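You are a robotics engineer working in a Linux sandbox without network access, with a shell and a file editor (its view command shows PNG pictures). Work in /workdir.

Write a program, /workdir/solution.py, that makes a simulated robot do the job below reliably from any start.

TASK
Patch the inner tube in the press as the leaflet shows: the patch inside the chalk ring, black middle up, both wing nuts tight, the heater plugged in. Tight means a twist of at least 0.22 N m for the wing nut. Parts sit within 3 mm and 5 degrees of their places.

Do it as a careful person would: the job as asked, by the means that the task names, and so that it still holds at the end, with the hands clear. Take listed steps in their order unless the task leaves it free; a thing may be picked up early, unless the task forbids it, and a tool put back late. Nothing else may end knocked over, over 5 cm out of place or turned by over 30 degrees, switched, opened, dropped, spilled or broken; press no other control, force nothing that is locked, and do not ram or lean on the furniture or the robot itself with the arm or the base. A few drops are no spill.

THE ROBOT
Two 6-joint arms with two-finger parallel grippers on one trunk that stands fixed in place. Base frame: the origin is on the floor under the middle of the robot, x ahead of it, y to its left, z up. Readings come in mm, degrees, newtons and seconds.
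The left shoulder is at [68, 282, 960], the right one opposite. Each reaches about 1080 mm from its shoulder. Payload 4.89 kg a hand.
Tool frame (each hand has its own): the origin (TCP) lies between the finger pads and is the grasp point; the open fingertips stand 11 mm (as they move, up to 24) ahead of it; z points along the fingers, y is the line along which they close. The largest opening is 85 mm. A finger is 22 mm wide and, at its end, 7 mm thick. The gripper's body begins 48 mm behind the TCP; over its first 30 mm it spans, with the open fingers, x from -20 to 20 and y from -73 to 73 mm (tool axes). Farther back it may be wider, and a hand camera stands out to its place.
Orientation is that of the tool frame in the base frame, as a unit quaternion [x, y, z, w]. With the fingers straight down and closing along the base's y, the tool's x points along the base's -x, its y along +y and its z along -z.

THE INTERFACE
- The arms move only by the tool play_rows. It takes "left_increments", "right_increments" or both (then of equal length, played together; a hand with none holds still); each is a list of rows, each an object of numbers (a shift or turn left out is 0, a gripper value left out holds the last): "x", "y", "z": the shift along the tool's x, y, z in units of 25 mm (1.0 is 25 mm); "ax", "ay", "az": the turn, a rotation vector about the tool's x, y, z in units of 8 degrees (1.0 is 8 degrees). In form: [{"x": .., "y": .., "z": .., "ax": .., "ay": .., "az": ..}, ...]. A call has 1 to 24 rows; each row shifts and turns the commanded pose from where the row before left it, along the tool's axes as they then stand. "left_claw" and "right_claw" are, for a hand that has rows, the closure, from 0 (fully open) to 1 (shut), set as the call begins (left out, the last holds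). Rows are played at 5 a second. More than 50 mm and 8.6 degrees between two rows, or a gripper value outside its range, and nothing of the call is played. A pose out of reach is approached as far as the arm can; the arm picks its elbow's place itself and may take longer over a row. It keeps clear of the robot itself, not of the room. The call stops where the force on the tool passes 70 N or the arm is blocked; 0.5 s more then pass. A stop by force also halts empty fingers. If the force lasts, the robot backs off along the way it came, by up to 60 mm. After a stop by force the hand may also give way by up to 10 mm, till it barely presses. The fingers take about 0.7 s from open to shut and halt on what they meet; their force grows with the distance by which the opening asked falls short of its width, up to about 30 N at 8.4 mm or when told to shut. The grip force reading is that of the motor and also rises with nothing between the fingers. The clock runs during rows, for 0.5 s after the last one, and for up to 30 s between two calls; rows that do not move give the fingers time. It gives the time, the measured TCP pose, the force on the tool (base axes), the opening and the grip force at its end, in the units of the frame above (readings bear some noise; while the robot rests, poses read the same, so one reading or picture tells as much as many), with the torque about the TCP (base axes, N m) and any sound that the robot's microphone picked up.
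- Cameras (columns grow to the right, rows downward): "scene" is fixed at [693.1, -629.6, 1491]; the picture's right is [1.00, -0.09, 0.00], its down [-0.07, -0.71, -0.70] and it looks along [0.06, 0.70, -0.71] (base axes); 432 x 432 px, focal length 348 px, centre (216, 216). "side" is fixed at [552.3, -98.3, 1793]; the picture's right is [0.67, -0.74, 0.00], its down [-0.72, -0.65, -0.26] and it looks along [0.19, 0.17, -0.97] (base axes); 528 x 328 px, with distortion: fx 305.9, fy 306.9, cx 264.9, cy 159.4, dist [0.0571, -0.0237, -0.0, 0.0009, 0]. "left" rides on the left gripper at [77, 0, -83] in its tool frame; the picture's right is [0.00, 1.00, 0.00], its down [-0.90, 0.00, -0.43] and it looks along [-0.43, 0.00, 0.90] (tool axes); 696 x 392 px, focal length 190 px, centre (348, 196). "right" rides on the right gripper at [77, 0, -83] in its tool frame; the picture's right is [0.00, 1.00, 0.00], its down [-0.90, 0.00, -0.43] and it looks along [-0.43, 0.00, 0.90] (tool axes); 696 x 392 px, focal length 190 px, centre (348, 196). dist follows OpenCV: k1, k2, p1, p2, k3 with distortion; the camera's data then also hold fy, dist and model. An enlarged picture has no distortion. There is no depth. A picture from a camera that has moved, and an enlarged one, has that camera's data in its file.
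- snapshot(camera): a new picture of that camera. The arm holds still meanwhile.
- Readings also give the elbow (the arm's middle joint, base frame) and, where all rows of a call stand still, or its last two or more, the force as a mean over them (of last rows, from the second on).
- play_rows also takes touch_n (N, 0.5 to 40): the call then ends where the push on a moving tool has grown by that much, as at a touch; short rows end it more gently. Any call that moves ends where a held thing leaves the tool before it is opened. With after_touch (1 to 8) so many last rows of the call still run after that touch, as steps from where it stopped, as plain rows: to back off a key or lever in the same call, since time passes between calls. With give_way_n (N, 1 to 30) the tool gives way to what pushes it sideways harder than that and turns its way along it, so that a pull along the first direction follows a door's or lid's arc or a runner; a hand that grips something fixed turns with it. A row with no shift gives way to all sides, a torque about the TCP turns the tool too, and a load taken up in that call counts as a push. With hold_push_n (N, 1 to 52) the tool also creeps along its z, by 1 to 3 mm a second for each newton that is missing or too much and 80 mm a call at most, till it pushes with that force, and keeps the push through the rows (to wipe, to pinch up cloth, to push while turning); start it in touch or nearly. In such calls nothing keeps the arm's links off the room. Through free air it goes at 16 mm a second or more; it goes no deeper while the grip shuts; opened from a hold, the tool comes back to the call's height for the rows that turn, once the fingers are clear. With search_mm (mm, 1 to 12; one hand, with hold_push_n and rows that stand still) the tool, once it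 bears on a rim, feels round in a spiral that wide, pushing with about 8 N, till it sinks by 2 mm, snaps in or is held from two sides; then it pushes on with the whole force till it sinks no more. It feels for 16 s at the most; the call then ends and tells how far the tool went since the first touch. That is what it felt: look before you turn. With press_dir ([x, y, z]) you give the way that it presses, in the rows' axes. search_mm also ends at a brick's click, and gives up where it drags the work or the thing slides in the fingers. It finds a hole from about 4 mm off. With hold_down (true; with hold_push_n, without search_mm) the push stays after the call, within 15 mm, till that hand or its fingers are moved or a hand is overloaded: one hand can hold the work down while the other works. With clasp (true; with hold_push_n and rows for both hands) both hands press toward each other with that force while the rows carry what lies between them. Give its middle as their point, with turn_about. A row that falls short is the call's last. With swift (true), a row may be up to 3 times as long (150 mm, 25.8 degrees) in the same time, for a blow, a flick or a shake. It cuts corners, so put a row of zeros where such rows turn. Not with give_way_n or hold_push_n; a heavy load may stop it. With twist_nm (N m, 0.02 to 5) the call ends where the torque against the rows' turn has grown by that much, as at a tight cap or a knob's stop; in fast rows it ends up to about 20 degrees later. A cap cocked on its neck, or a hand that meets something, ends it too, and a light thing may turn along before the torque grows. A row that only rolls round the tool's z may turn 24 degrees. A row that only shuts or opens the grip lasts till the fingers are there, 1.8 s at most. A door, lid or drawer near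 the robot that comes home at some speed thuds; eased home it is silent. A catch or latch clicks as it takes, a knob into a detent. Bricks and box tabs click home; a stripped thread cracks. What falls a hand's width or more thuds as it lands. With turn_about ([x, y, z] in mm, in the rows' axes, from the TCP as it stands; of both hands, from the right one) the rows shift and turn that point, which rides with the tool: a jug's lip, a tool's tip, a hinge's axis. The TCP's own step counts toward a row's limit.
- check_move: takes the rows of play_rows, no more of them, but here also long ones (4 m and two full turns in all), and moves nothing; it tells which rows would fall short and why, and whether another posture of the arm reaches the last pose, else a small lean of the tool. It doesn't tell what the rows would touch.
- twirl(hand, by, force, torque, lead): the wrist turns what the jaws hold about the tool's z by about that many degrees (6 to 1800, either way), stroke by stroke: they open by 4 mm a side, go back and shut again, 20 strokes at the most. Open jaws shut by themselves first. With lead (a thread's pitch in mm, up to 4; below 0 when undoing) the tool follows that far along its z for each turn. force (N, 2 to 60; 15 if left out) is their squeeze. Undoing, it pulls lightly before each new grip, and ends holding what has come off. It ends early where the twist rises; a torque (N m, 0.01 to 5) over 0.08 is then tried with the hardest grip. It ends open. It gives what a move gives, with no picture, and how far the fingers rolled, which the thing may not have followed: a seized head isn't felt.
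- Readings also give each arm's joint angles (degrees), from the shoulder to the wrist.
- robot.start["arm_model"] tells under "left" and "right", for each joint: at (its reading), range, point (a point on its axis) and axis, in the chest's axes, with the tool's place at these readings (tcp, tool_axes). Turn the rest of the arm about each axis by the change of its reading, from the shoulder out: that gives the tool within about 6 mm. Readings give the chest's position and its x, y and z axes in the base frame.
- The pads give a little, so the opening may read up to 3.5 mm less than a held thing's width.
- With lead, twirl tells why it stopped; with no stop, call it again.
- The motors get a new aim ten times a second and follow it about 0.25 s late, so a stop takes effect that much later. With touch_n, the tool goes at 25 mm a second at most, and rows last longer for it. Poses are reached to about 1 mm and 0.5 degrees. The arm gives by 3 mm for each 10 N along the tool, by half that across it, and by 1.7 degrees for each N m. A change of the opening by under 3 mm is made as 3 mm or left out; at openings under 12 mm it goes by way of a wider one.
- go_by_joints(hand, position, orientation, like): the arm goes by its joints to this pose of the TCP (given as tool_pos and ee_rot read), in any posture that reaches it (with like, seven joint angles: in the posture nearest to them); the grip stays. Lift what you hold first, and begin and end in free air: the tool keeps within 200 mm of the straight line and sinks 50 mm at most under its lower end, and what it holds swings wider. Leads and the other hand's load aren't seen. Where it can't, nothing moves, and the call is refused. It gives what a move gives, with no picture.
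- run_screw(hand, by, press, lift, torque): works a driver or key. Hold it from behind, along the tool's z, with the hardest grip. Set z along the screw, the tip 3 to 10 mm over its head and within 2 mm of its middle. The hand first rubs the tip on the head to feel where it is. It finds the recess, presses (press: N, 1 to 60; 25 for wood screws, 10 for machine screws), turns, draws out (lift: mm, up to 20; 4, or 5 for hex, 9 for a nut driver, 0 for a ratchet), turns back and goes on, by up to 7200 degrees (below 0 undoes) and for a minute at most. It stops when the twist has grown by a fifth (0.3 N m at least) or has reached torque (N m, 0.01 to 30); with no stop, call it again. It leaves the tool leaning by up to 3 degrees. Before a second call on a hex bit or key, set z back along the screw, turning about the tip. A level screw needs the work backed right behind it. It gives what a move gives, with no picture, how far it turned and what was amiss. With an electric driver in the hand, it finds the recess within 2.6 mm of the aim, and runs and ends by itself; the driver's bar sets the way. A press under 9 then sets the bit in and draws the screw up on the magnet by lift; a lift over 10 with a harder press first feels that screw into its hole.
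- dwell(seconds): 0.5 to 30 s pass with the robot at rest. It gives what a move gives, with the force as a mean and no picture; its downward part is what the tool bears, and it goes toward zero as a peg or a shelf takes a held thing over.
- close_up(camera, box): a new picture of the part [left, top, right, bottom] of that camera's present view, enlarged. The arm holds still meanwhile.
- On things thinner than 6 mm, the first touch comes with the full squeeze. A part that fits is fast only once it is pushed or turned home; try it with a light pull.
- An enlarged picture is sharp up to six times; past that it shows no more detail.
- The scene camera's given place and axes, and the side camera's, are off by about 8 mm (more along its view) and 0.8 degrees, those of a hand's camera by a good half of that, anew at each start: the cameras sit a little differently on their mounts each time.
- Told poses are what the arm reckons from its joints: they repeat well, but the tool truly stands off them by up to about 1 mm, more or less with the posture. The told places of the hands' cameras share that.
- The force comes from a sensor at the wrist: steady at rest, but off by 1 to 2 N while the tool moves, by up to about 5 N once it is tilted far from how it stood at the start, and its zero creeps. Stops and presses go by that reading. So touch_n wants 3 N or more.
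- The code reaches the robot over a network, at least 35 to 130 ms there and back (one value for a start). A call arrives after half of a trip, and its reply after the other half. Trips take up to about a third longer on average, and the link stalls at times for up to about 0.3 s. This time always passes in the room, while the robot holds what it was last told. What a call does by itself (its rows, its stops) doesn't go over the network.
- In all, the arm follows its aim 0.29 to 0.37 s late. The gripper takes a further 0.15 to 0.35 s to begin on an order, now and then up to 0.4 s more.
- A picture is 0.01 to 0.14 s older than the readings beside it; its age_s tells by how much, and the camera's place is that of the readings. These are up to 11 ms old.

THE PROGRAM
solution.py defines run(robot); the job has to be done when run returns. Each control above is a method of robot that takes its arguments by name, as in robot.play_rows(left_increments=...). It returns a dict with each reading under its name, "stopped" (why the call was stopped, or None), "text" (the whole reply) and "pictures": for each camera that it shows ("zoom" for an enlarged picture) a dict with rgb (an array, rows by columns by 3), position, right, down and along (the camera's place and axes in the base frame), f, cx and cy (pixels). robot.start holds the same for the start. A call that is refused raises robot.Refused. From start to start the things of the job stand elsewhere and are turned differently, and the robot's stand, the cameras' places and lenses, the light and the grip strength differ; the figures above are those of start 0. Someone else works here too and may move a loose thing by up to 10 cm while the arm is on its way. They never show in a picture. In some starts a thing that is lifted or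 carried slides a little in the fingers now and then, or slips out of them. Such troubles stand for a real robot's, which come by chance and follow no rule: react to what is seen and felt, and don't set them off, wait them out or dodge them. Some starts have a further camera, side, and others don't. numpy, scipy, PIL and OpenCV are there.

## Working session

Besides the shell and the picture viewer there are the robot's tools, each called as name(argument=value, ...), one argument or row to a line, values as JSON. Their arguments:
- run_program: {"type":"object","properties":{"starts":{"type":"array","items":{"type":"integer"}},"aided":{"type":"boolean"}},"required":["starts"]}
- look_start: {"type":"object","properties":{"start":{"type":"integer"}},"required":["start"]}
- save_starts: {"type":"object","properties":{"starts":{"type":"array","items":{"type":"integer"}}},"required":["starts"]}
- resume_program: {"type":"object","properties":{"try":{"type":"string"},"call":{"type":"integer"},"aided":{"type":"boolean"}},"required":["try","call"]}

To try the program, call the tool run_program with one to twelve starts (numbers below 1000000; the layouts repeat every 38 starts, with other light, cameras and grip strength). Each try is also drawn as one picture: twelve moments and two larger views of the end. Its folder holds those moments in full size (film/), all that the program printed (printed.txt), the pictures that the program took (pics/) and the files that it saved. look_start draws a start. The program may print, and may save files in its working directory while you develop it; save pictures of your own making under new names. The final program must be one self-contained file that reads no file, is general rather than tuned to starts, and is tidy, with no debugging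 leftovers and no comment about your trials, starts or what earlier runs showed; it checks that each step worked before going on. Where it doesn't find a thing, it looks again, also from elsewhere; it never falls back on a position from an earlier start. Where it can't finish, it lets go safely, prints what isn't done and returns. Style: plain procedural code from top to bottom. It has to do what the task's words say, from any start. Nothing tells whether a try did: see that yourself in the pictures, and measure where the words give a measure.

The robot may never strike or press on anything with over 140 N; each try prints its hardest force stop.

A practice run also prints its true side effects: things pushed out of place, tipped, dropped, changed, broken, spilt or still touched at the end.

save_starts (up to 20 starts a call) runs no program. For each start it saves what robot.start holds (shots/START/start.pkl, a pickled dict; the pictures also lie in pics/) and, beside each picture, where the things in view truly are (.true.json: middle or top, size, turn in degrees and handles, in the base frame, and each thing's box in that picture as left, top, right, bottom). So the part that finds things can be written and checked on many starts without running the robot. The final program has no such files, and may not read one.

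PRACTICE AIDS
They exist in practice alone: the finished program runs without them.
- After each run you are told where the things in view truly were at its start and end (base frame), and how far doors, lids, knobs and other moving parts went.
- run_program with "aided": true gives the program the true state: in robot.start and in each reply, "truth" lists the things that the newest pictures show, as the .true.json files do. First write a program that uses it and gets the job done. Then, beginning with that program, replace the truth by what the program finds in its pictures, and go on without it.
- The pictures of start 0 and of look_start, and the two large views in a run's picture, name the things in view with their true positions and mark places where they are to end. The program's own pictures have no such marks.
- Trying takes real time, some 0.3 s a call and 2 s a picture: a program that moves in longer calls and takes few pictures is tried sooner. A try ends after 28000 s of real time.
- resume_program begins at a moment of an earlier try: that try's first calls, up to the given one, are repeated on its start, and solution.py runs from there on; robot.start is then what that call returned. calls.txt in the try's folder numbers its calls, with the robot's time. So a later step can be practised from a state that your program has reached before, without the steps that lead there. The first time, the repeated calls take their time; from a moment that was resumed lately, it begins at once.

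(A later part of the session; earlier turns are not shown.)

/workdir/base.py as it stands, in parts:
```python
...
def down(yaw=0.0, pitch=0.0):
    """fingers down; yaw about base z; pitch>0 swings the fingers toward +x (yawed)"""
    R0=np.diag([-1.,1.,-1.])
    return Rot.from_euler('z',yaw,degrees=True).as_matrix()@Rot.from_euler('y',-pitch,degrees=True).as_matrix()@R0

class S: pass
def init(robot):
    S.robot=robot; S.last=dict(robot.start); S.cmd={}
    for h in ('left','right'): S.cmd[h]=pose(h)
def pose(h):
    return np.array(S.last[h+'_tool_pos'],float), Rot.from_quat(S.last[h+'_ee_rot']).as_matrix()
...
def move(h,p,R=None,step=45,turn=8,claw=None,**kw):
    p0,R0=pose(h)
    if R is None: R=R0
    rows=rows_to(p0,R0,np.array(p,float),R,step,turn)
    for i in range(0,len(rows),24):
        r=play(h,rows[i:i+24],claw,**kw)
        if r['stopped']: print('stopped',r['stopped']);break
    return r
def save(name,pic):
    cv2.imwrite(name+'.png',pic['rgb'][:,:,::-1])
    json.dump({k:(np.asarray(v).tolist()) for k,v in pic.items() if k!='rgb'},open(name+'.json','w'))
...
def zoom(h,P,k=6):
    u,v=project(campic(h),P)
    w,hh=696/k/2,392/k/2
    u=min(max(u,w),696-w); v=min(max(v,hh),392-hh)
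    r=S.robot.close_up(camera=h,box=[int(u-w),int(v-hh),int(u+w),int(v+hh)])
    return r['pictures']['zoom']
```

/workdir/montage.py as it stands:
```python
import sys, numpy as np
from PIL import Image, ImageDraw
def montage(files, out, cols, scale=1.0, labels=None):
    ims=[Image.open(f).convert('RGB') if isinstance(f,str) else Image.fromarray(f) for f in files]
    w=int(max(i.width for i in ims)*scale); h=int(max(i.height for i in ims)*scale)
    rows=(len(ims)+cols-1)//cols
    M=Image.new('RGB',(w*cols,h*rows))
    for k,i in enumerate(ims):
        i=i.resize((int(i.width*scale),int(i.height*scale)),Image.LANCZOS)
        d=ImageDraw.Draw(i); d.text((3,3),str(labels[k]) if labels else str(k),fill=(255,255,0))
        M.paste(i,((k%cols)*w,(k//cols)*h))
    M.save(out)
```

View /workdir/m1.png

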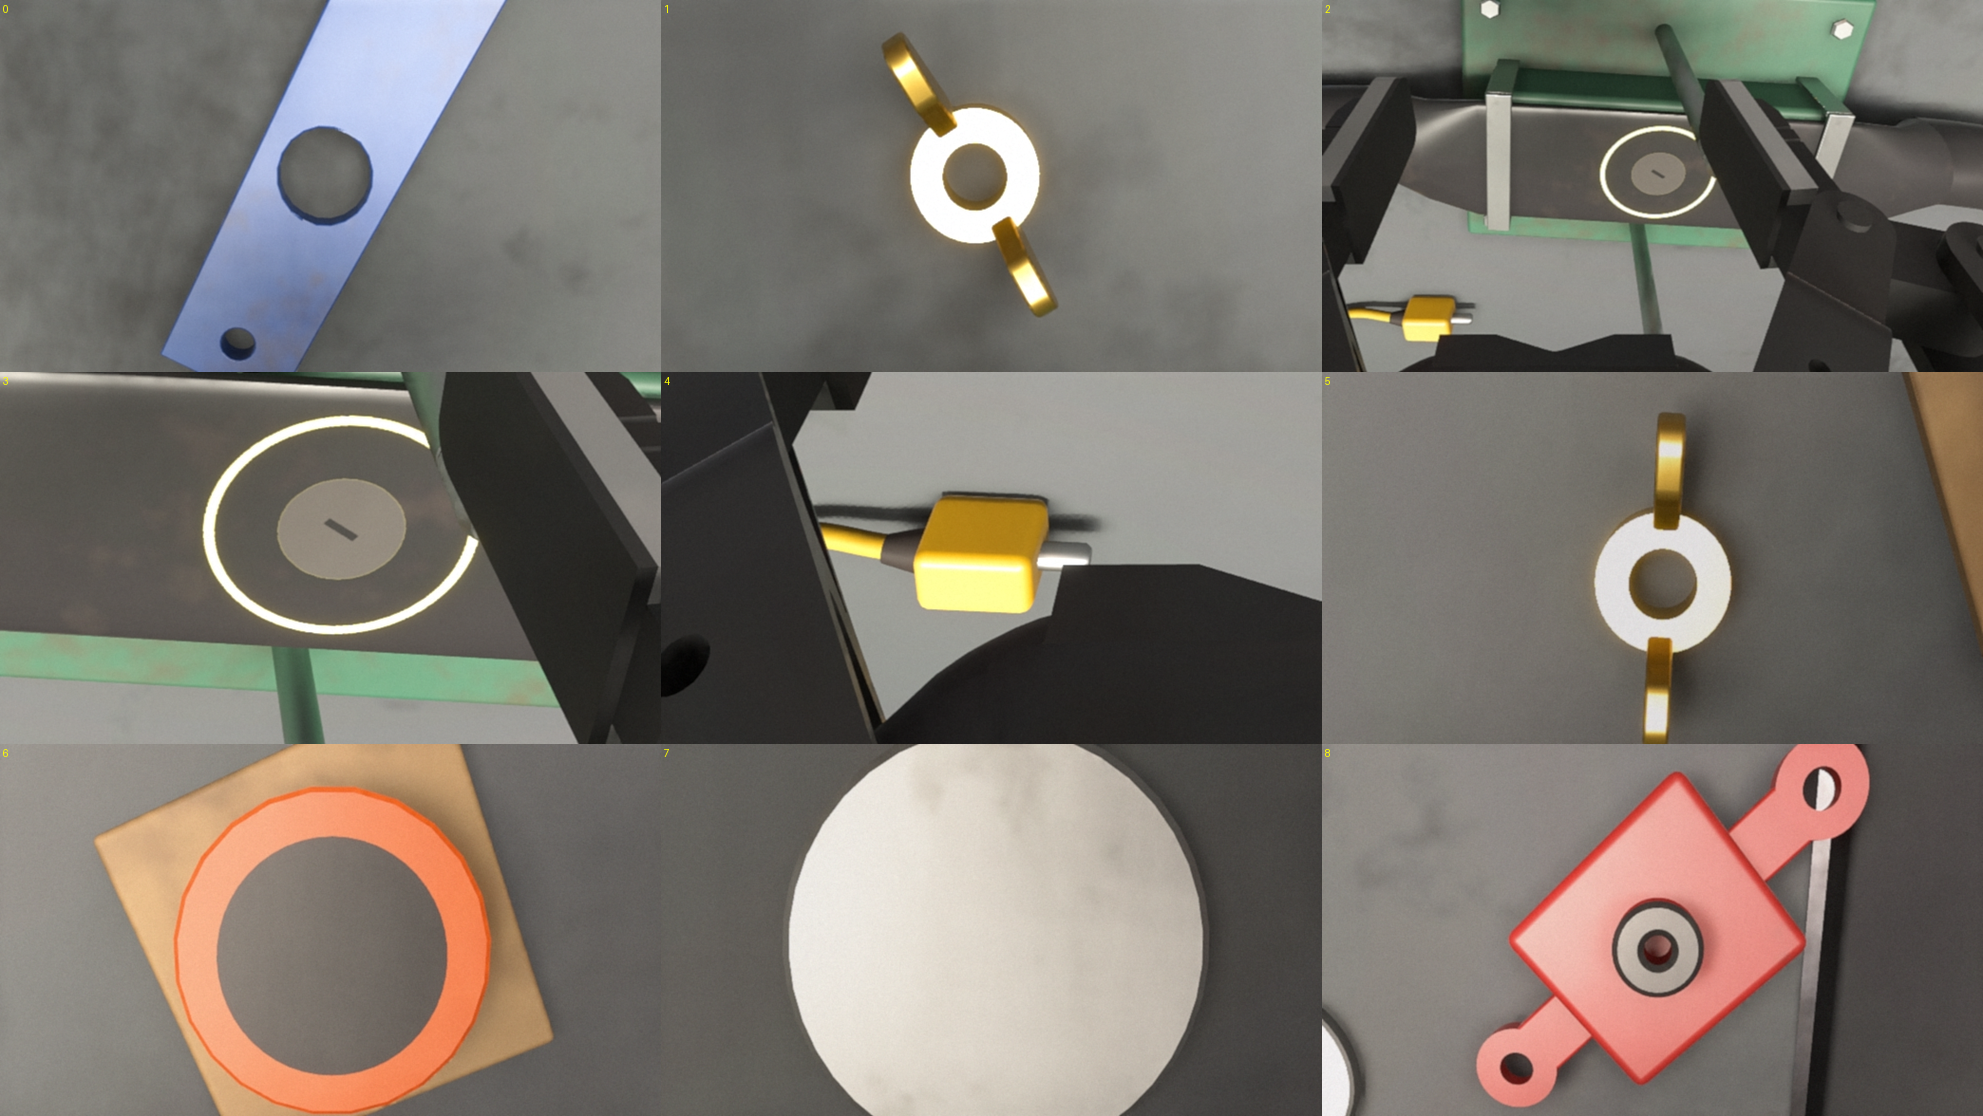

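View /workdir/m2.png

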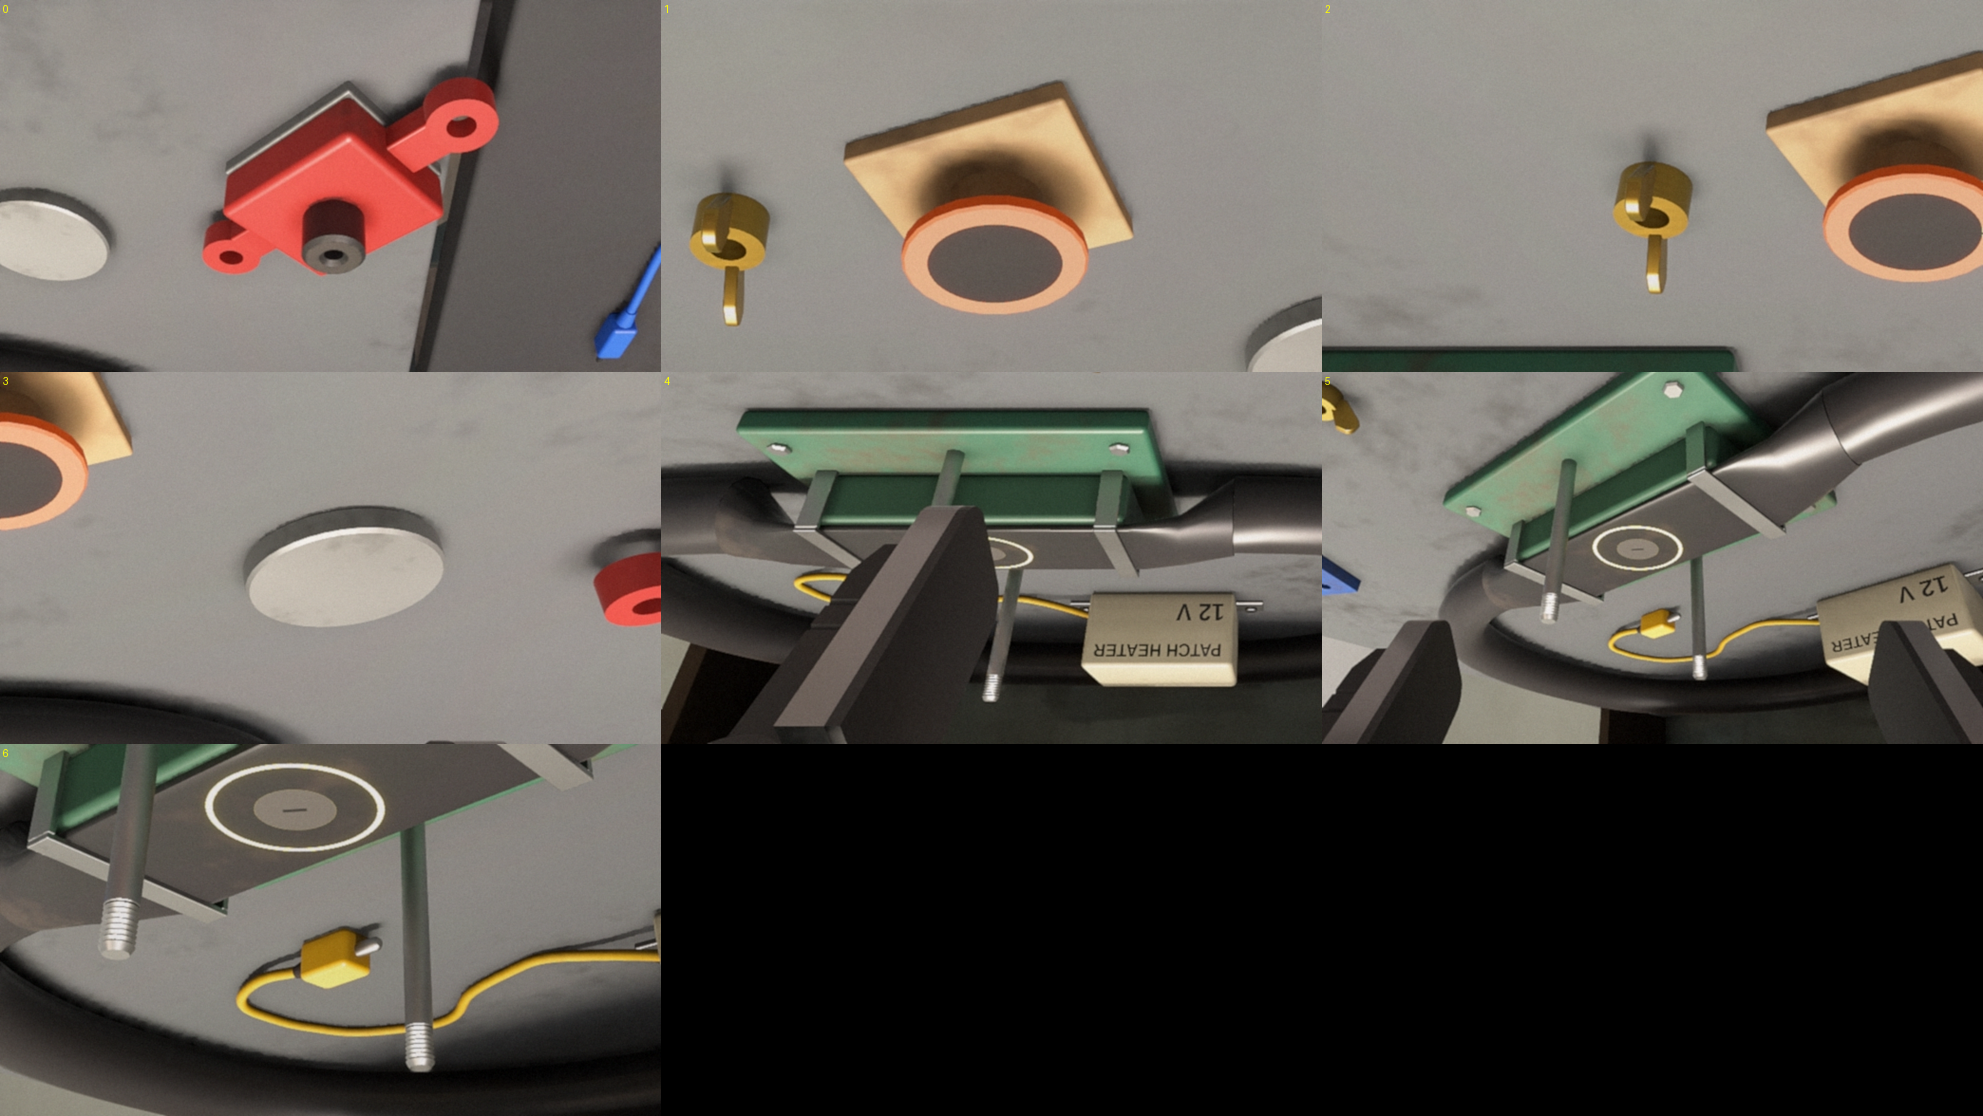

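```bash
cd /workdir; cat > tools.py <<'EOF'
import numpy as np, cv2, json, glob, pickle
from PIL import Image
from montage import montage
def load(f):
    d=json.load(open(f[:-3]+'json'))
    for k in ('position','right','down','along'): d[k]=np.array(d[k],float)
    d['rgb']=np.array(Image.open(f).convert('RGB')); return d
def proj(pic,P):
    d=np.asarray(P,float)-pic['position']; z=d@pic['along']
    x,y=d@pic['right']/z,d@pic['down']/z
    if 'dist' in pic:
        k=pic['dist'];r2=x*x+y*y;s=1+k[0]*r2+k[1]*r2*r2+k[4]*r2**3
        x,y=x*s+2*k[2]*x*y+k[3]*(r2+2*x*x),y*s+k[2]*(r2+2*y*y)+2*k[3]*x*y
    return np.stack([pic['cx']+pic['f']*x,pic['cy']+pic.get('fy',pic['f'])*y],-1)
def ortho(pic,c,z,half,res):
    hx,hy=(half,half) if np.isscalar(half) else half
    xs=c[0]+np.arange(hx,-hx,-res); ys=c[1]+np.arange(hy,-hy,-res)
    X,Y=np.meshgrid(xs,ys,indexing='ij')
    uv=proj(pic,np.stack([X,Y,np.full_like(X,z)],-1)).astype(np.float32)
    return cv2.remap(pic['rgb'],uv[...,0]-0.5,uv[...,1]-0.5,cv2.INTER_LINEAR),X,Y
def truth(i):
    th={}
    for f in glob.glob(f'shots/{i}/pics/*.true.json'):
        for t in json.load(open(f))['things']: th[(t['name'],tuple(t['centre']))]=t
    return list(th.values())
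EOF
python3 -c "
from tools import *
sizes={}
for i in range(38):
    for t in truth(i):
        if 'size' in t: sizes.setdefault(t['name'],set()).add((tuple(t['size']),t.get('tilt'),tuple(t['foot_top_z'])))
for k,v in sizes.items(): print(k,v)
for i in range(38):
    res=[]
    for cam in ('scene','side'):
        p=load(f'shots/{i}/pics/000_{cam}.png')
        im,X,Y=ortho(p,(780,-80),755,(220,280),2)
        h=cv2.cvtColor(cv2.GaussianBlur(im,(0,0),1),cv2.COLOR_RGB2HSV)
        m=(h[...,0]>50)&(h[...,0]<88)&(h[...,1]>45)&(h[...,2]>50)
        m=cv2.morphologyEx(m.astype(np.uint8),cv2.MORPH_OPEN,np.ones((4,4)))>0
        if m.sum()>100:
            r=cv2.minAreaRect(np.stack([X[m],Y[m]],-1).astype(np.float32)); res.append(np.round([*r[0],*r[1],r[2]]).astype(int).tolist())
    c=np.array(res[0][:2])
    print(i,res,'far stud R %.0f L %.0f'%(np.hypot(*(c+[52,0]-[60,-420])),np.hypot(*(c+[52,0]-[60,420]))))
"
```

```text
rubber patch {((40.0, 39.0, 3.0), 0, (760.0, 763.0))}
round mould plate {((54.0, 54.0, 8.0), 0, (740.0, 748.0))}
heater block {((54.0, 131.0, 44.0), 0, (740.0, 784.0))}
clamp bar {((38.0, 136.0, 10.0), 0, (740.0, 750.0))}
wing nut {((39.0, 17.0, 20.0), 90, (736.0, 761.0)), ((39.0, 17.0, 20.0), 0, (740.0, 760.0))}
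heater plug {((18.0, 18.0, 50.0), 90, (740.0, 758.0))}
patch rest {((50.0, 50.0, 20.0), 0, (740.0, 760.0))}
blue plug {((12.0, 12.0, 52.0), 90, (740.0, 752.0))}
orange plug {((12.0, 12.0, 52.0), 90, (740.0, 752.0))}
leaflet {((420.0, 193.0, 265.0), 0, (900.0, 1165.0))}
0 [[808, -8, 120, 191, 49], [868, 3, 25, 51, 10]] far stud R 900 L 907
1 [[736, -86, 176, 144, 90], [735, -55, 121, 179, 70]] far stud R 801 L 887
2 [[785, -173, 146, 178, 0], [800, -117, 37, 137, 71]] far stud R 815 L 977
3 [[842, -148, 148, 176, 0], [846, -119, 178, 152, 90]] far stud R 877 L 1009
4 [[680, 67, 122, 148, 90]] far stud R 830 L 759
5 [[741, -162, 176, 150, 90]] far stud R 777 L 936
6 [[845, -74, 150, 180, 0], [892, -45, 30, 20, 90]] far stud R 906 L 972
7 [[804, -32, 46, 144, 55]] far stud R 886 L 915
8 [[831, -56, 176, 146, 90], [897, -50, 40, 26, 90]] far stud R 900 L 951
9 [[737, -76, 179, 148, 89]] far stud R 806 L 882
10 [[856, 60, 123, 220, 52]] far stud R 974 L 921
11 [[786, -162, 184, 156, 90]] far stud R 820 L 972
12 [[725, -115, 178, 150, 90], [749, -104, 102, 44, 0]] far stud R 779 L 895
13 [[838, -76, 184, 152, 90]] far stud R 898 L 967
14 [[829, -70, 188, 150, 90]] far stud R 892 L 956
15 [[788, -148, 184, 152, 90], [792, -88, 100, 177, 71]] far stud R 826 L 965
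16 [[728, -102, 180, 148, 90], [794, -89, 50, 28, 90]] far stud R 787 L 889
17 [[825, -30, 183, 153, 89]] far stud R 905 L 933
18 [[925, -108, 39, 140, 59]] far stud R 969 L 1058
19 [[785, -187, 182, 146, 90]] far stud R 811 L 986
20 [[743, -51, 182, 150, 90], [737, -30, 128, 149, 20]] far stud R 822 L 873
21 [[845, 28, 150, 180, 0]] far stud R 949 L 924
22 [[687, -115, 182, 150, 90]] far stud R 744 L 864
23 [[798, -6, 183, 147, 89], [841, -30, 133, 33, 88]] far stud R 892 L 898
24 [[741, 29, 182, 158, 90]] far stud R 860 L 831
25 [[745, 50, 149, 139, 88]] far stud R 874 L 825
26 [[829, -211, 104, 116, 2], [793, -161, 106, 126, 2]] far stud R 847 L 1035
27 [[751, -70, 152, 183, 1]] far stud R 821 L 890
28 [[699, 44, 172, 146, 90]] far stud R 832 L 787
29 [[828, -84, 150, 186, 1], [901, -38, 48, 22, 90]] far stud R 886 L 963
30 [[827, -61, 174, 150, 90], [846, -30, 61, 141, 71]] far stud R 894 L 950
31 [[752, -18, 176, 144, 90], [799, 10, 56, 30, 90]] far stud R 846 L 863
32 [[795, -60, 180, 150, 90], [800, -71, 155, 148, 89]] far stud R 865 L 922
33 [[847, -19, 190, 150, 90], [843, 9, 120, 218, 52]] far stud R 930 L 947
34 [[768, -62, 107, 199, 31], [733, -59, 162, 150, 90]] far stud R 840 L 900
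35 [[751, -116, 180, 146, 90]] far stud R 803 L 916
36 [[830, -39, 178, 148, 90]] far stud R 906 L 941
37 [[833, -165, 182, 158, 90]] far stud R 864 L 1011
```

```bash
cd /workdir; cat >> tools.py <<'EOF'
def ortho2(pic,c,z,yaw,half,res,grid=10):
    a=np.radians(yaw); e1=np.array([np.cos(a),np.sin(a)]); e2=np.array([-np.sin(a),np.cos(a)])
    us=np.arange(-half[0],half[0],res); vs=np.arange(half[1],-half[1],-res)
    U,V=np.meshgrid(us,vs)
    P=np.stack([c[0]+U*e1[0]+V*e2[0],c[1]+U*e1[1]+V*e2[1],np.full_like(U,z)],-1)
    uv=proj(pic,P).astype(np.float32)
    im=cv2.remap(pic['rgb'],uv[...,0]-0.5,uv[...,1]-0.5,cv2.INTER_CUBIC)
    if grid:
        o=im.copy()
        for g in range(-200,201,grid):
            x=int(round((g+half[0])/res)); y=int(round((half[1]-g)/res))
            cv2.line(o,(x,0),(x,im.shape[0]),(0,255,255) if g else (255,0,255),1); cv2.line(o,(0,y),(im.shape[1],y),(0,255,255) if g else (255,0,255),1)
        im=cv2.addWeighted(im,0.7,o,0.3,0)
    return im
EOF
python3 -c "
from tools import *
d='runs/005_start0/pics/'
ims=[ortho2(load(d+'004_zoom.png'),(672,-249),750,61+90,(75,35),0.16),
ortho2(load(d+'039_zoom.png'),(655,346),762,-139+90,(75,35),0.16),
ortho2(load(d+'039_zoom.png'),(655,346),770,-139+90,(75,35),0.16),
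ortho2(load(d+'039_zoom.png'),(655,346),784,-139+90,(75,35),0.16),
ortho2(load(d+'009_zoom.png'),(634,-76),750,-149,(30,14),0.064,5),
ortho2(load(d+'030_zoom.png'),(625,129),763,0,(60,28),0.128,5)]
montage(ims,'m1.png',2)
"
```

```text
(no output)
```

View /workdir/m1.png

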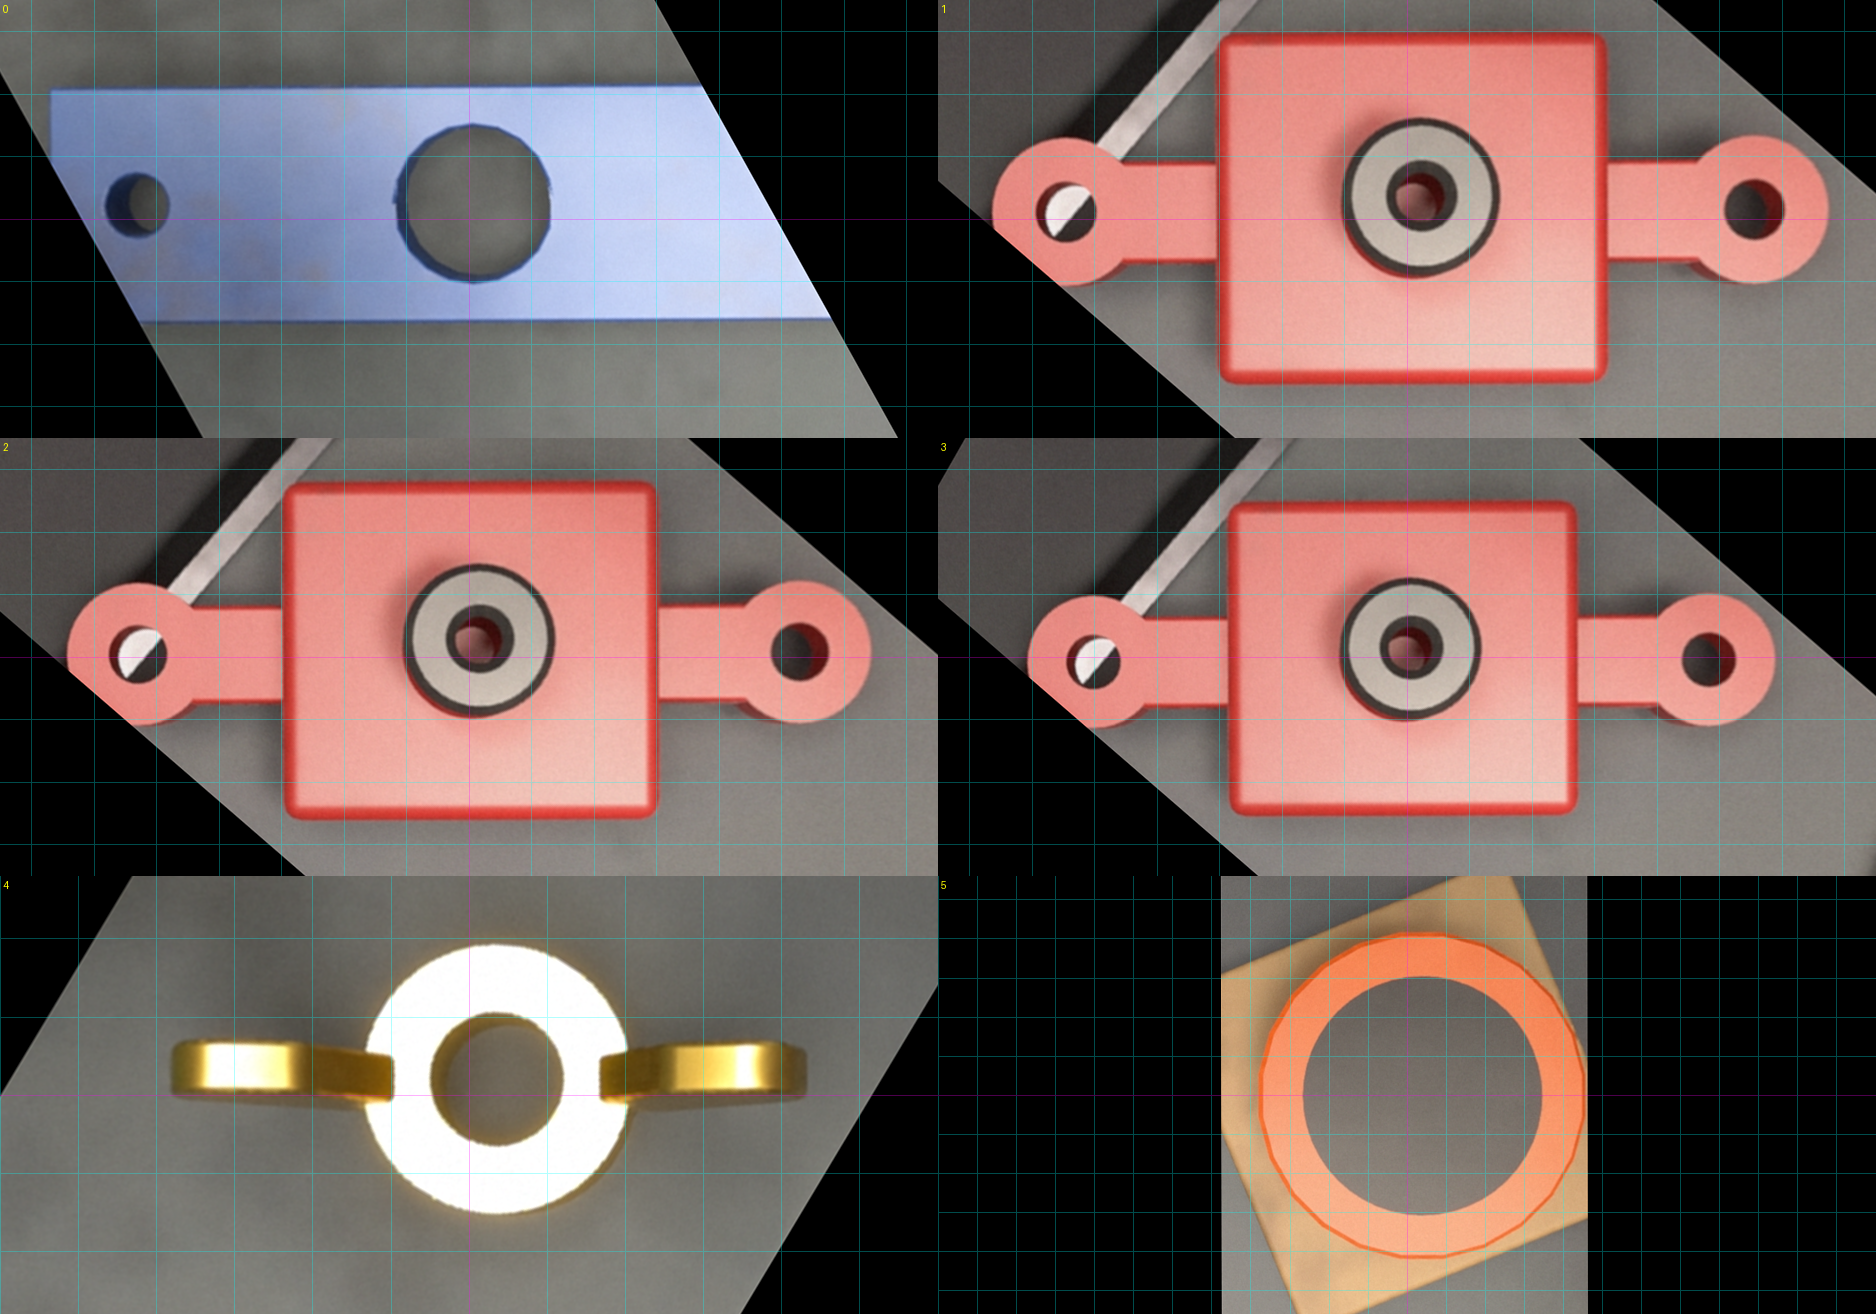

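```bash
cd /workdir; cat base.py > solution.py; cat >> solution.py <<'EOF'

def run(robot):
    init(robot)
    r=move('right',[700,-150,1050],down())
    r=robot.snapshot(camera='right')
    tube=[t for t in r['truth'] if 'tube' in t['name']]
    r=robot.snapshot(camera='scene')
    tube+=[t for t in r['truth'] if 'tube' in t['name']]
    print(tube)
    c=np.array(tube[0]['centre'])+[-200,0,15]
    n=0
    for h in ('right','left'):
        for yaw,pitch,z,dx in ((0,0,960,0),(80,0,960,0),(-80,0,960,0),(0,25,940,-40),(0,-15,1000,-30),(0,0,900,0),(0,0,900,40)):
            if yaw==-80: move(h,[c[0]+dx,c[1],z],down(0,pitch))
            move(h,[c[0]+dx,c[1],z],down(yaw,pitch))
            S.last.update(robot.dwell(seconds=0.5))
            p=zoom(h,c+[0,0,20],2.2 if z>930 else 1.7)
            p['tcp'],p['R']=pose(h); p['hand']=h; p['c']=c
            save(f'v{n:02d}',p); n+=1
        move(h,[600,-350 if h=='right' else 350,1050],down())
EOF
```

```text
(no output)
```

run_program(
  starts=[4,28],
  aided=true,
)

```text
start 4: the program ran to its end; ended at 58 s after 49 calls; force stops 0; side effects: none; picture: runs/006_start4/film.png
truly, at the start (base frame, mm): rubber patch middle [540.0, 226.0, 761.0], turned -110.0 degrees; round mould plate middle [695.0, 287.0, 744.0], turned -24.0 degrees; heater block middle [658.0, 412.0, 762.0], turned 66.0 degrees; clamp bar middle [577.0, -214.0, 745.0], turned 62.0 degrees; wing nut middle [562.0, 43.0, 750.0], turned 95.0 degrees; wing nut middle [505.0, 40.0, 750.0], turned 95.0 degrees; heater plug middle [777.0, -107.0, 749.0], turned 85.0 degrees; patch rest middle [540.0, 226.0, 750.0], turned -110.0 degrees; blue plug middle [676.0, 538.0, 746.0], turned -90.0 degrees
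truly, at the end (base frame, mm): rubber patch middle [540.0, 226.0, 761.0], turned -110.0 degrees; round mould plate middle [695.0, 287.0, 744.0], turned -24.0 degrees; heater block middle [658.0, 412.0, 762.0], turned 66.0 degrees; clamp bar middle [577.0, -214.0, 745.0], turned 62.0 degrees; wing nut middle [562.0, 43.0, 750.0], turned 95.0 degrees; wing nut middle [505.0, 40.0, 750.0], turned 95.0 degrees; heater plug middle [777.0, -107.0, 749.0], turned 85.0 degrees; patch rest middle [540.0, 226.0, 750.0], turned -110.0 degrees; blue plug middle [676.0, 538.0, 746.0], turned -90.0 degrees; blue lead middle [579.0, 561.0, 743.0]; blue plug middle [676.0, 584.0, 746.0], turned -90.0 degrees; orange plug middle [676.0, 636.0, 746.0], turned -90.0 degrees; orange lead middle [579.0, 659.0, 743.0]
[{'name': 'punctured inner tube', 'centre': [904.0, 35.0, 760.0], 'corners': [[1015.0, -187.0, 759.0], [992.0, 283.0, 759.0], [722.0, 261.0, 764.0], [719.0, -193.0, 759.0]], 'top_z': 764.0}, {'name': 'punctured inner tube', 'centre': [904.0, 35.0, 760.0], 'corners': [[1015.0, -187.0, 759.0], [992.0, 283.0, 759.0], [722.0, 261.0, 764.0], [719.0, -193.0, 759.0]], 'top_z': 764.0}]

start 28: the program ran to its end; ended at 59 s after 49 calls; force stops 0; side effects: none; picture: runs/006_start28/film.png
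truly, at the start (base frame, mm): rubber patch middle [538.0, 110.0, 761.0], turned -87.0 degrees; round mould plate middle [587.0, -30.0, 744.0], turned -20.0 degrees; heater block middle [567.0, 292.0, 762.0], turned -45.0 degrees; clamp bar middle [703.0, -272.0, 745.0], turned 19.0 degrees; wing nut middle [618.0, -151.0, 750.0], turned 5.0 degrees; wing nut middle [639.0, -101.0, 750.0], turned -95.0 degrees; heater plug middle [833.0, -61.0, 749.0], turned 84.0 degrees; blue plug middle [676.0, 538.0, 746.0], turned -90.0 degrees; patch rest middle [538.0, 110.0, 750.0], turned -87.0 degrees; blue plug middle [676.0, 584.0, 746.0], turned -90.0 degrees; blue lead middle [579.0, 561.0, 743.0]; orange plug middle [676.0, 636.0, 746.0], turned -90.0 degrees
truly, at the end (base frame, mm): rubber patch middle [538.0, 110.0, 761.0], turned -87.0 degrees; round mould plate middle [587.0, -30.0, 744.0], turned -20.0 degrees; heater block middle [567.0, 292.0, 762.0], turned -45.0 degrees; clamp bar middle [703.0, -272.0, 745.0], turned 19.0 degrees; wing nut middle [618.0, -151.0, 750.0], turned 5.0 degrees; wing nut middle [639.0, -101.0, 750.0], turned -95.0 degrees; heater plug middle [833.0, -61.0, 749.0], turned 84.0 degrees; blue plug middle [676.0, 538.0, 746.0], turned -90.0 degrees; blue lead middle [579.0, 561.0, 743.0]; blue plug middle [676.0, 584.0, 746.0], turned -90.0 degrees; patch rest middle [538.0, 110.0, 750.0], turned -87.0 degrees; orange plug middle [676.0, 636.0, 746.0], turned -90.0 degrees; orange lead middle [579.0, 659.0, 743.0]
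[{'name': 'punctured inner tube', 'centre': [903.0, 35.0, 760.0], 'corners': [[1015.0, -187.0, 759.0], [1015.0, 256.0, 759.0], [719.0, 263.0, 759.0], [719.0, -193.0, 759.0]], 'top_z': 760.0}, {'name': 'punctured inner tube', 'centre': [903.0, 35.0, 760.0], 'corners': [[1015.0, -187.0, 759.0], [1015.0, 256.0, 759.0], [719.0, 263.0, 759.0], [719.0, -193.0, 759.0]], 'top_z': 760.0}]
```

```bash
cd /workdir; ls runs/006_start4; python3 -c "
from tools import *
montage([f'runs/006_start4/v{i:02d}.png' for i in range(7)]+[f'runs/006_start28/v{i:02d}.png' for i in (7,10)],'m1.png',3,0.95)
"
```

```text
calls.txt
film
film.png
pics
printed.txt
solution.py
v00.json
v00.png
v01.json
v01.png
v02.json
v02.png
v03.json
v03.png
v04.json
v04.png
v05.json
v05.png
v06.json
v06.png
v07.json
v07.png
v08.json
v08.png
v09.json
v09.png
v10.json
v10.png
v11.json
v11.png
v12.json
v12.png
v13.json
v13.png
```

View /workdir/m1.png

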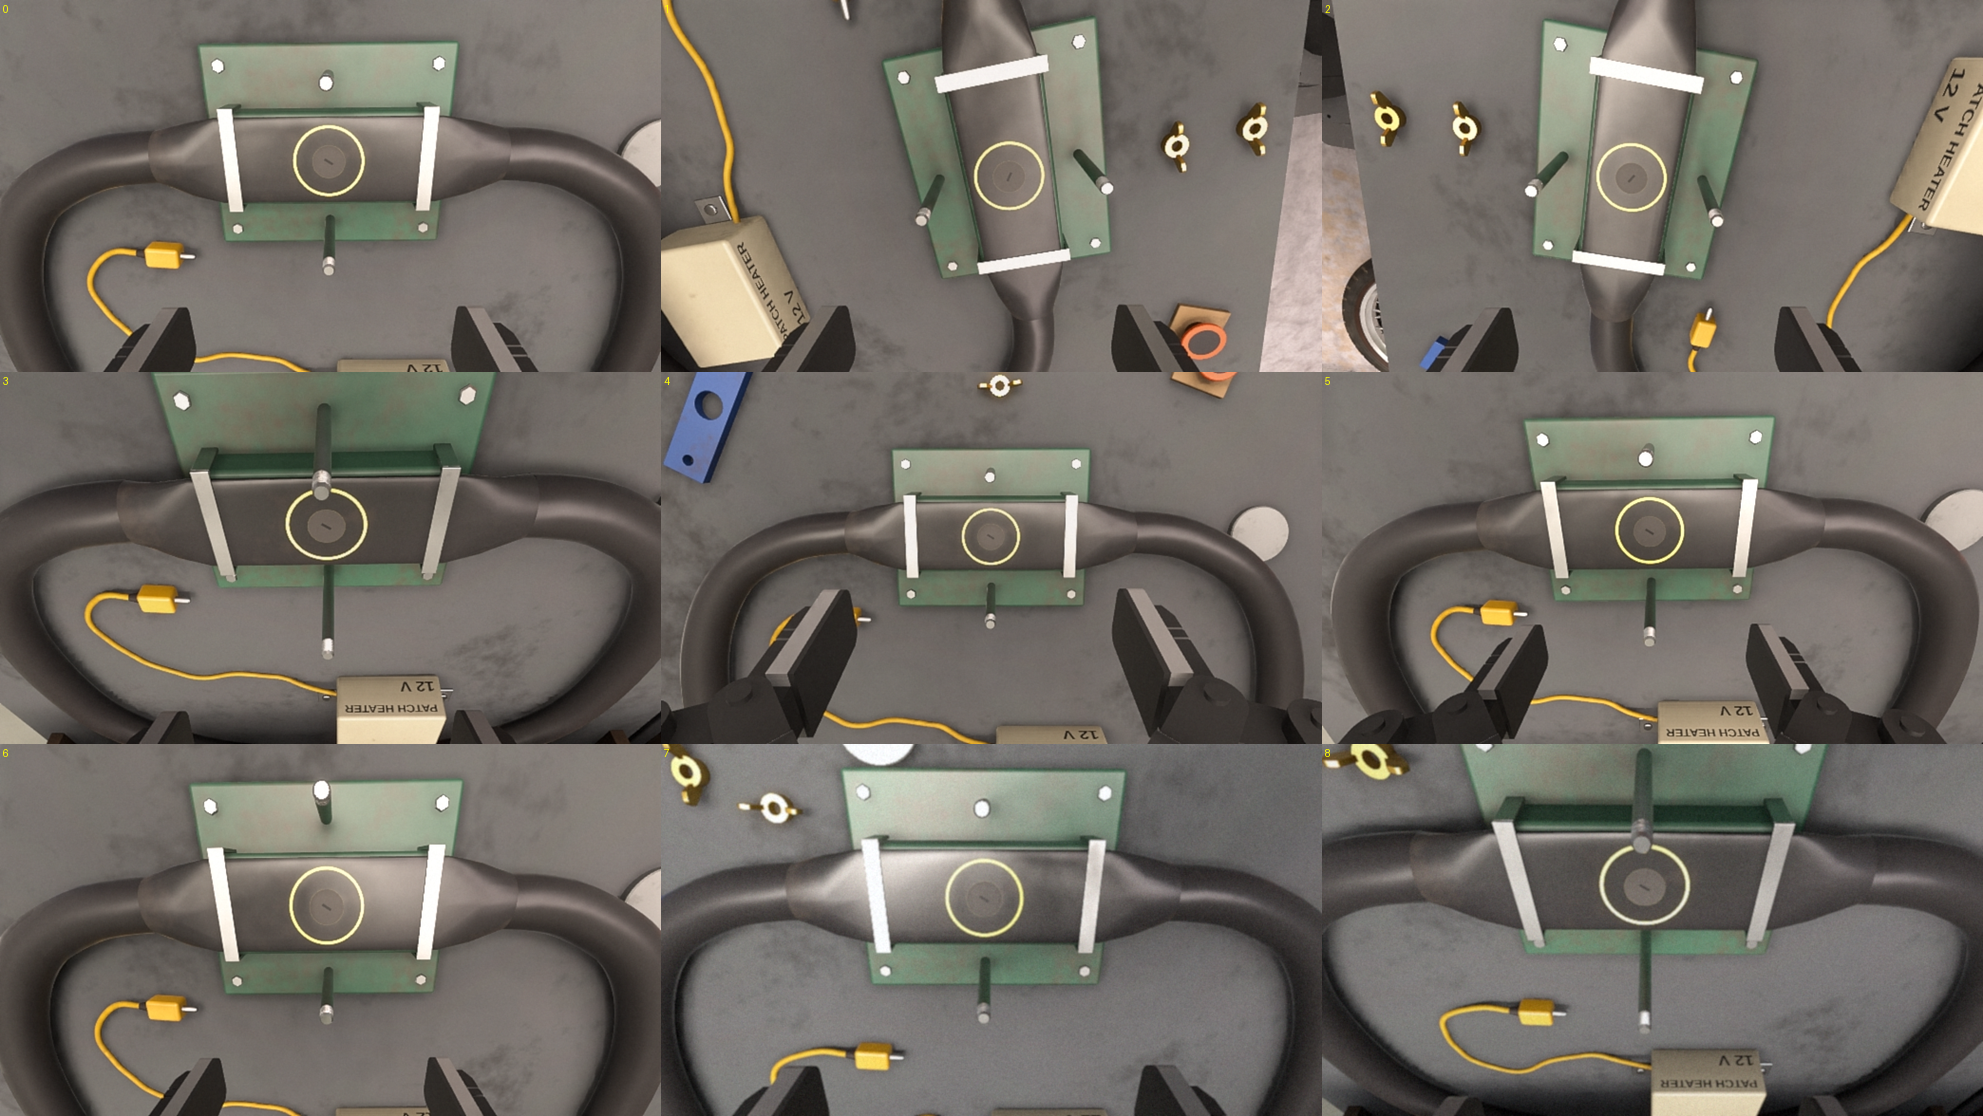

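```bash
cd /workdir; python3 -c "
from tools import *
from scipy.spatial.transform import Rotation as Rot
np.set_printoptions(precision=3,suppress=True,linewidth=200)
for i in range(0,38,3):
    d=pickle.load(open(f'shots/{i}/start.pkl','rb'))
    for h in ('left','right'):
        p=d['pictures'][h]; R=Rot.from_quat(d[h+'_ee_rot']).as_matrix()
        print(i,h,R.T@(p['position']-d[h+'_tool_pos']),R.T@p['along'],R.T@p['right'],p['f'],p['rgb'].shape,d['pictures']['scene']['f'],p['rgb'].reshape(-1,3).mean(0), 'dist' in p)
"
cat > ba0.py <<'EOF'
from tools import *
from scipy.spatial.transform import Rotation as Rot
from scipy.optimize import least_squares
np.set_printoptions(precision=2,suppress=True,linewidth=200)
# hand-picked points (montage coordinates) of start 4, right hand
pts={0:dict(c=(329,161),b1=(217.5,66),b2=(439,63.5),b3=(237.5,229),b4=(423,227.5),s1=(326,83),s2=(328.5,270),t1=(217,109),t2=(439,107),t3=(230,211),t4=(430,209)),
1:dict(c=(1009,175.5),b1=(1095.5,243),b2=(1078.5,41),b3=(952.5,266.5),b4=(903.5,77.5),s1=(1107,188),s2=(921.5,219)),
2:dict(c=(1631,177),b1=(1560.5,44),b2=(1547.5,245.5),b3=(1736.5,77),b4=(1691,267.5),s1=(1531,191),s2=(1717,219)),
3:dict(c=(326.5,524),b1=(181.5,401),b2=(468,395.5),s1=(321.5,488),s2=(327.5,655),t1=(191,471),t2=(460,467)),
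4:dict(c=(990.5,536),b1=(905.5,464),b2=(1076.5,464),b3=(911,594),b4=(1071.5,594),s1=(990,477),s2=(990,624.5),t1=(905,495),t2=(1078,495),t3=(908,577),t4=(1075,577)),
6:dict(c=(326.5,905.5),b1=(210,806.5),b2=(442.5,803),b3=(236.5,981.5),b4=(421,980),s1=(321.5,790),s2=(326.5,1017),t1=(207,849),t2=(445,845),t3=(226,961),t4=(429,959))}
names=sorted({k for v in pts.values() for k in v})
pics={i:load(f'runs/006_start4/v{i:02d}.png') for i in pts}
def cam(p,d):
    A=np.stack([p['right'],p['down'],p['along']],1); q=dict(p); q['position']=p['position']+A@d[:3]
    A=A@Rot.from_rotvec(d[3:],degrees=True).as_matrix(); q['right'],q['down'],q['along']=A.T; return q
def res(x):
    r=[]
    for i,v in pts.items():
        q=cam(pics[i],x[:6])
        for k,uv in v.items():
            uv=(np.array(uv)+0.5-[(i%3)*661,(i//3)*372])/0.95
            r+=list(proj(q,x[6:].reshape(-1,3)[names.index(k)])-uv)
    return np.array(r)
s=least_squares(res,np.r_[np.zeros(6),np.tile([704,35,770],len(names))])
print(s.x[:6],np.std(s.fun)); P=s.x[6:].reshape(-1,3)
for k,p in zip(names,P): print(k,p,p-P[names.index('c')])
EOF
python3 ba0.py
```

```text
0 left [ 77.673  -0.081 -82.012] [-0.431 -0.     0.902] [0. 1. 0.] 189.5 (392, 696, 3) 348.0 [108.669 100.91   95.819] False
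0 right [ 75.634   0.266 -83.051] [-0.431  0.     0.902] [ 0.001  1.    -0.   ] 189.5 (392, 696, 3) 348.0 [131.83  126.755 121.38 ] False
3 left [ 77.6  -0.4 -82.1] [-0.432  0.001  0.902] [ 0.002  1.    -0.   ] 189.5 (392, 696, 3) 424.7 [141.813 144.768 148.788] False
3 right [ 75.634   0.367 -83.254] [-0.431  0.001  0.902] [ 0.001  1.    -0.001] 189.5 (392, 696, 3) 424.7 [130.759 133.903 138.572] False
6 left [ 77.7  -0.5 -82.1] [-0.431 -0.001  0.902] [-0.001  1.     0.001] 189.5 (392, 696, 3) 383.4 [128.325 126.163 127.044] False
6 right [ 75.6   0.5 -83. ] [-0.431 -0.001  0.902] [-0.001  1.     0.   ] 189.5 (392, 696, 3) 383.4 [139.659 141.514 144.197] False
9 left [ 77.5  -0.2 -82.1] [-0.431 -0.001  0.902] [-0.001  1.     0.001] 189.5 (392, 696, 3) 355.5 [116.997 114.665 115.085] False
9 right [ 75.8   0.1 -83.1] [-0.431  0.001  0.902] [-0.     1.    -0.001] 189.5 (392, 696, 3) 355.5 [138.578 136.408 134.149] False
12 left [ 77.499  -0.455 -82.3  ] [-0.43  -0.001  0.903] [0.001 1.    0.001] 189.5 (392, 696, 3) 407.0 [99.729 96.447 93.133] False
12 right [ 76.3   0.3 -83.3] [-0.43  -0.002  0.903] [-0.     1.     0.002] 189.5 (392, 696, 3) 407.0 [136.405 131.864 117.149] False
15 left [ 77.5  -0.4 -81.8] [-0.43   0.001  0.903] [ 0.     1.    -0.001] 189.5 (392, 696, 3) 564.5 [147.633 142.41  140.13 ] False
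15 right [ 75.8     0.334 -83.001] [-0.43   0.001  0.903] [ 0.001  1.    -0.001] 189.5 (392, 696, 3) 564.5 [138.373 141.768 144.924] False
18 left [ 77.436  -0.3   -82.155] [-0.43  -0.001  0.903] [0.001 1.    0.001] 189.5 (392, 696, 3) 380.2 [125.631 115.631 112.952] False
18 right [ 75.766   0.4   -83.049] [-0.431  0.     0.903] [0.001 1.    0.   ] 189.5 (392, 696, 3) 380.2 [169.313 159.6   157.117] False
21 left [ 77.6  -0.5 -82.3] [-0.431 -0.002  0.902] [-0.001  1.     0.001] 189.5 (392, 696, 3) 375.5 [139.571 135.76  133.754] False
21 right [ 75.801   0.248 -83.2  ] [-0.431 -0.001  0.902] [0.    1.    0.002] 189.5 (392, 696, 3) 375.5 [141.878 140.288 140.017] False
24 left [ 76.44   -0.6   -80.053] [-0.43   0.001  0.903] [-0.001  1.    -0.001] 189.5 (392, 696, 3) 593.5 [109.63  107.679 107.248] False
24 right [ 75.6     0.766 -83.099] [-0.431 -0.001  0.902] [-0.001  1.     0.001] 189.5 (392, 696, 3) 593.5 [116.458 119.316 120.466] False
27 left [ 77.6    -0.155 -81.8  ] [-0.43  -0.002  0.903] [0.001 1.    0.003] 189.5 (392, 696, 3) 407.2 [129.076 125.9   134.078] False
27 right [ 75.969   0.466 -83.004] [-0.429 -0.001  0.903] [0.001 1.    0.002] 189.5 (392, 696, 3) 407.2 [123.528 123.003 126.998] False
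30 left [ 77.465  -0.51  -82.144] [-0.43   0.     0.903] [-0.  1. -0.] 189.5 (392, 696, 3) 378.6 [125.829 124.081 126.635] False
30 right [ 75.866   0.466 -83.048] [-0.43  -0.001  0.903] [0.001 1.    0.002] 189.5 (392, 696, 3) 378.6 [162.472 159.328 161.161] False
33 left [ 77.436  -0.1   -82.155] [-0.43  -0.001  0.903] [-0.     1.     0.001] 189.5 (392, 696, 3) 369.9 [126.997 129.088 133.974] False
33 right [ 75.8   0.1 -83. ] [-0.43   0.     0.903] [-0.001  1.    -0.   ] 189.5 (392, 696, 3) 369.9 [125.508 129.975 135.899] False
36 left [ 77.4  -0.5 -82.2] [-0.43   0.002  0.903] [ 0.002  1.    -0.002] 189.5 (392, 696, 3) 396.4 [109.047 112.701 118.296] False
36 right [ 75.834   0.566 -83.151] [-0.43   0.002  0.903] [ 0.001  1.    -0.002] 189.5 (392, 696, 3) 396.4 [145.285 150.36  158.197] False
[140.34 -35.32 -10.06   1.41 -21.76 -34.75] 40.475752081997754
b1 [621.62  12.38 846.93] [-67.05 -18.05  80.52]
b2 [631.35 -29.01 594.02] [ -57.33  -59.44 -172.39]
b3 [722.78  78.11 838.49] [34.1  47.68 72.07]
b4 [775.63  36.65 646.44] [  86.95    6.22 -119.97]
c [688.68  30.43 766.41] [0. 0. 0.]
s1 [633.58  13.23 786.08] [-55.1  -17.2   19.67]
s2 [760.52  76.2  791.06] [71.84 45.77 24.64]
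t1 [682.75 -55.5  807.77] [ -5.93 -85.93  41.36]
t2 [618.17 100.8  768.19] [-70.5   70.37   1.77]
t3 [741.53  11.94 829.02] [ 52.86 -18.49  62.61]
t4 [687.81 119.76 732.67] [ -0.87  89.33 -33.75]
```

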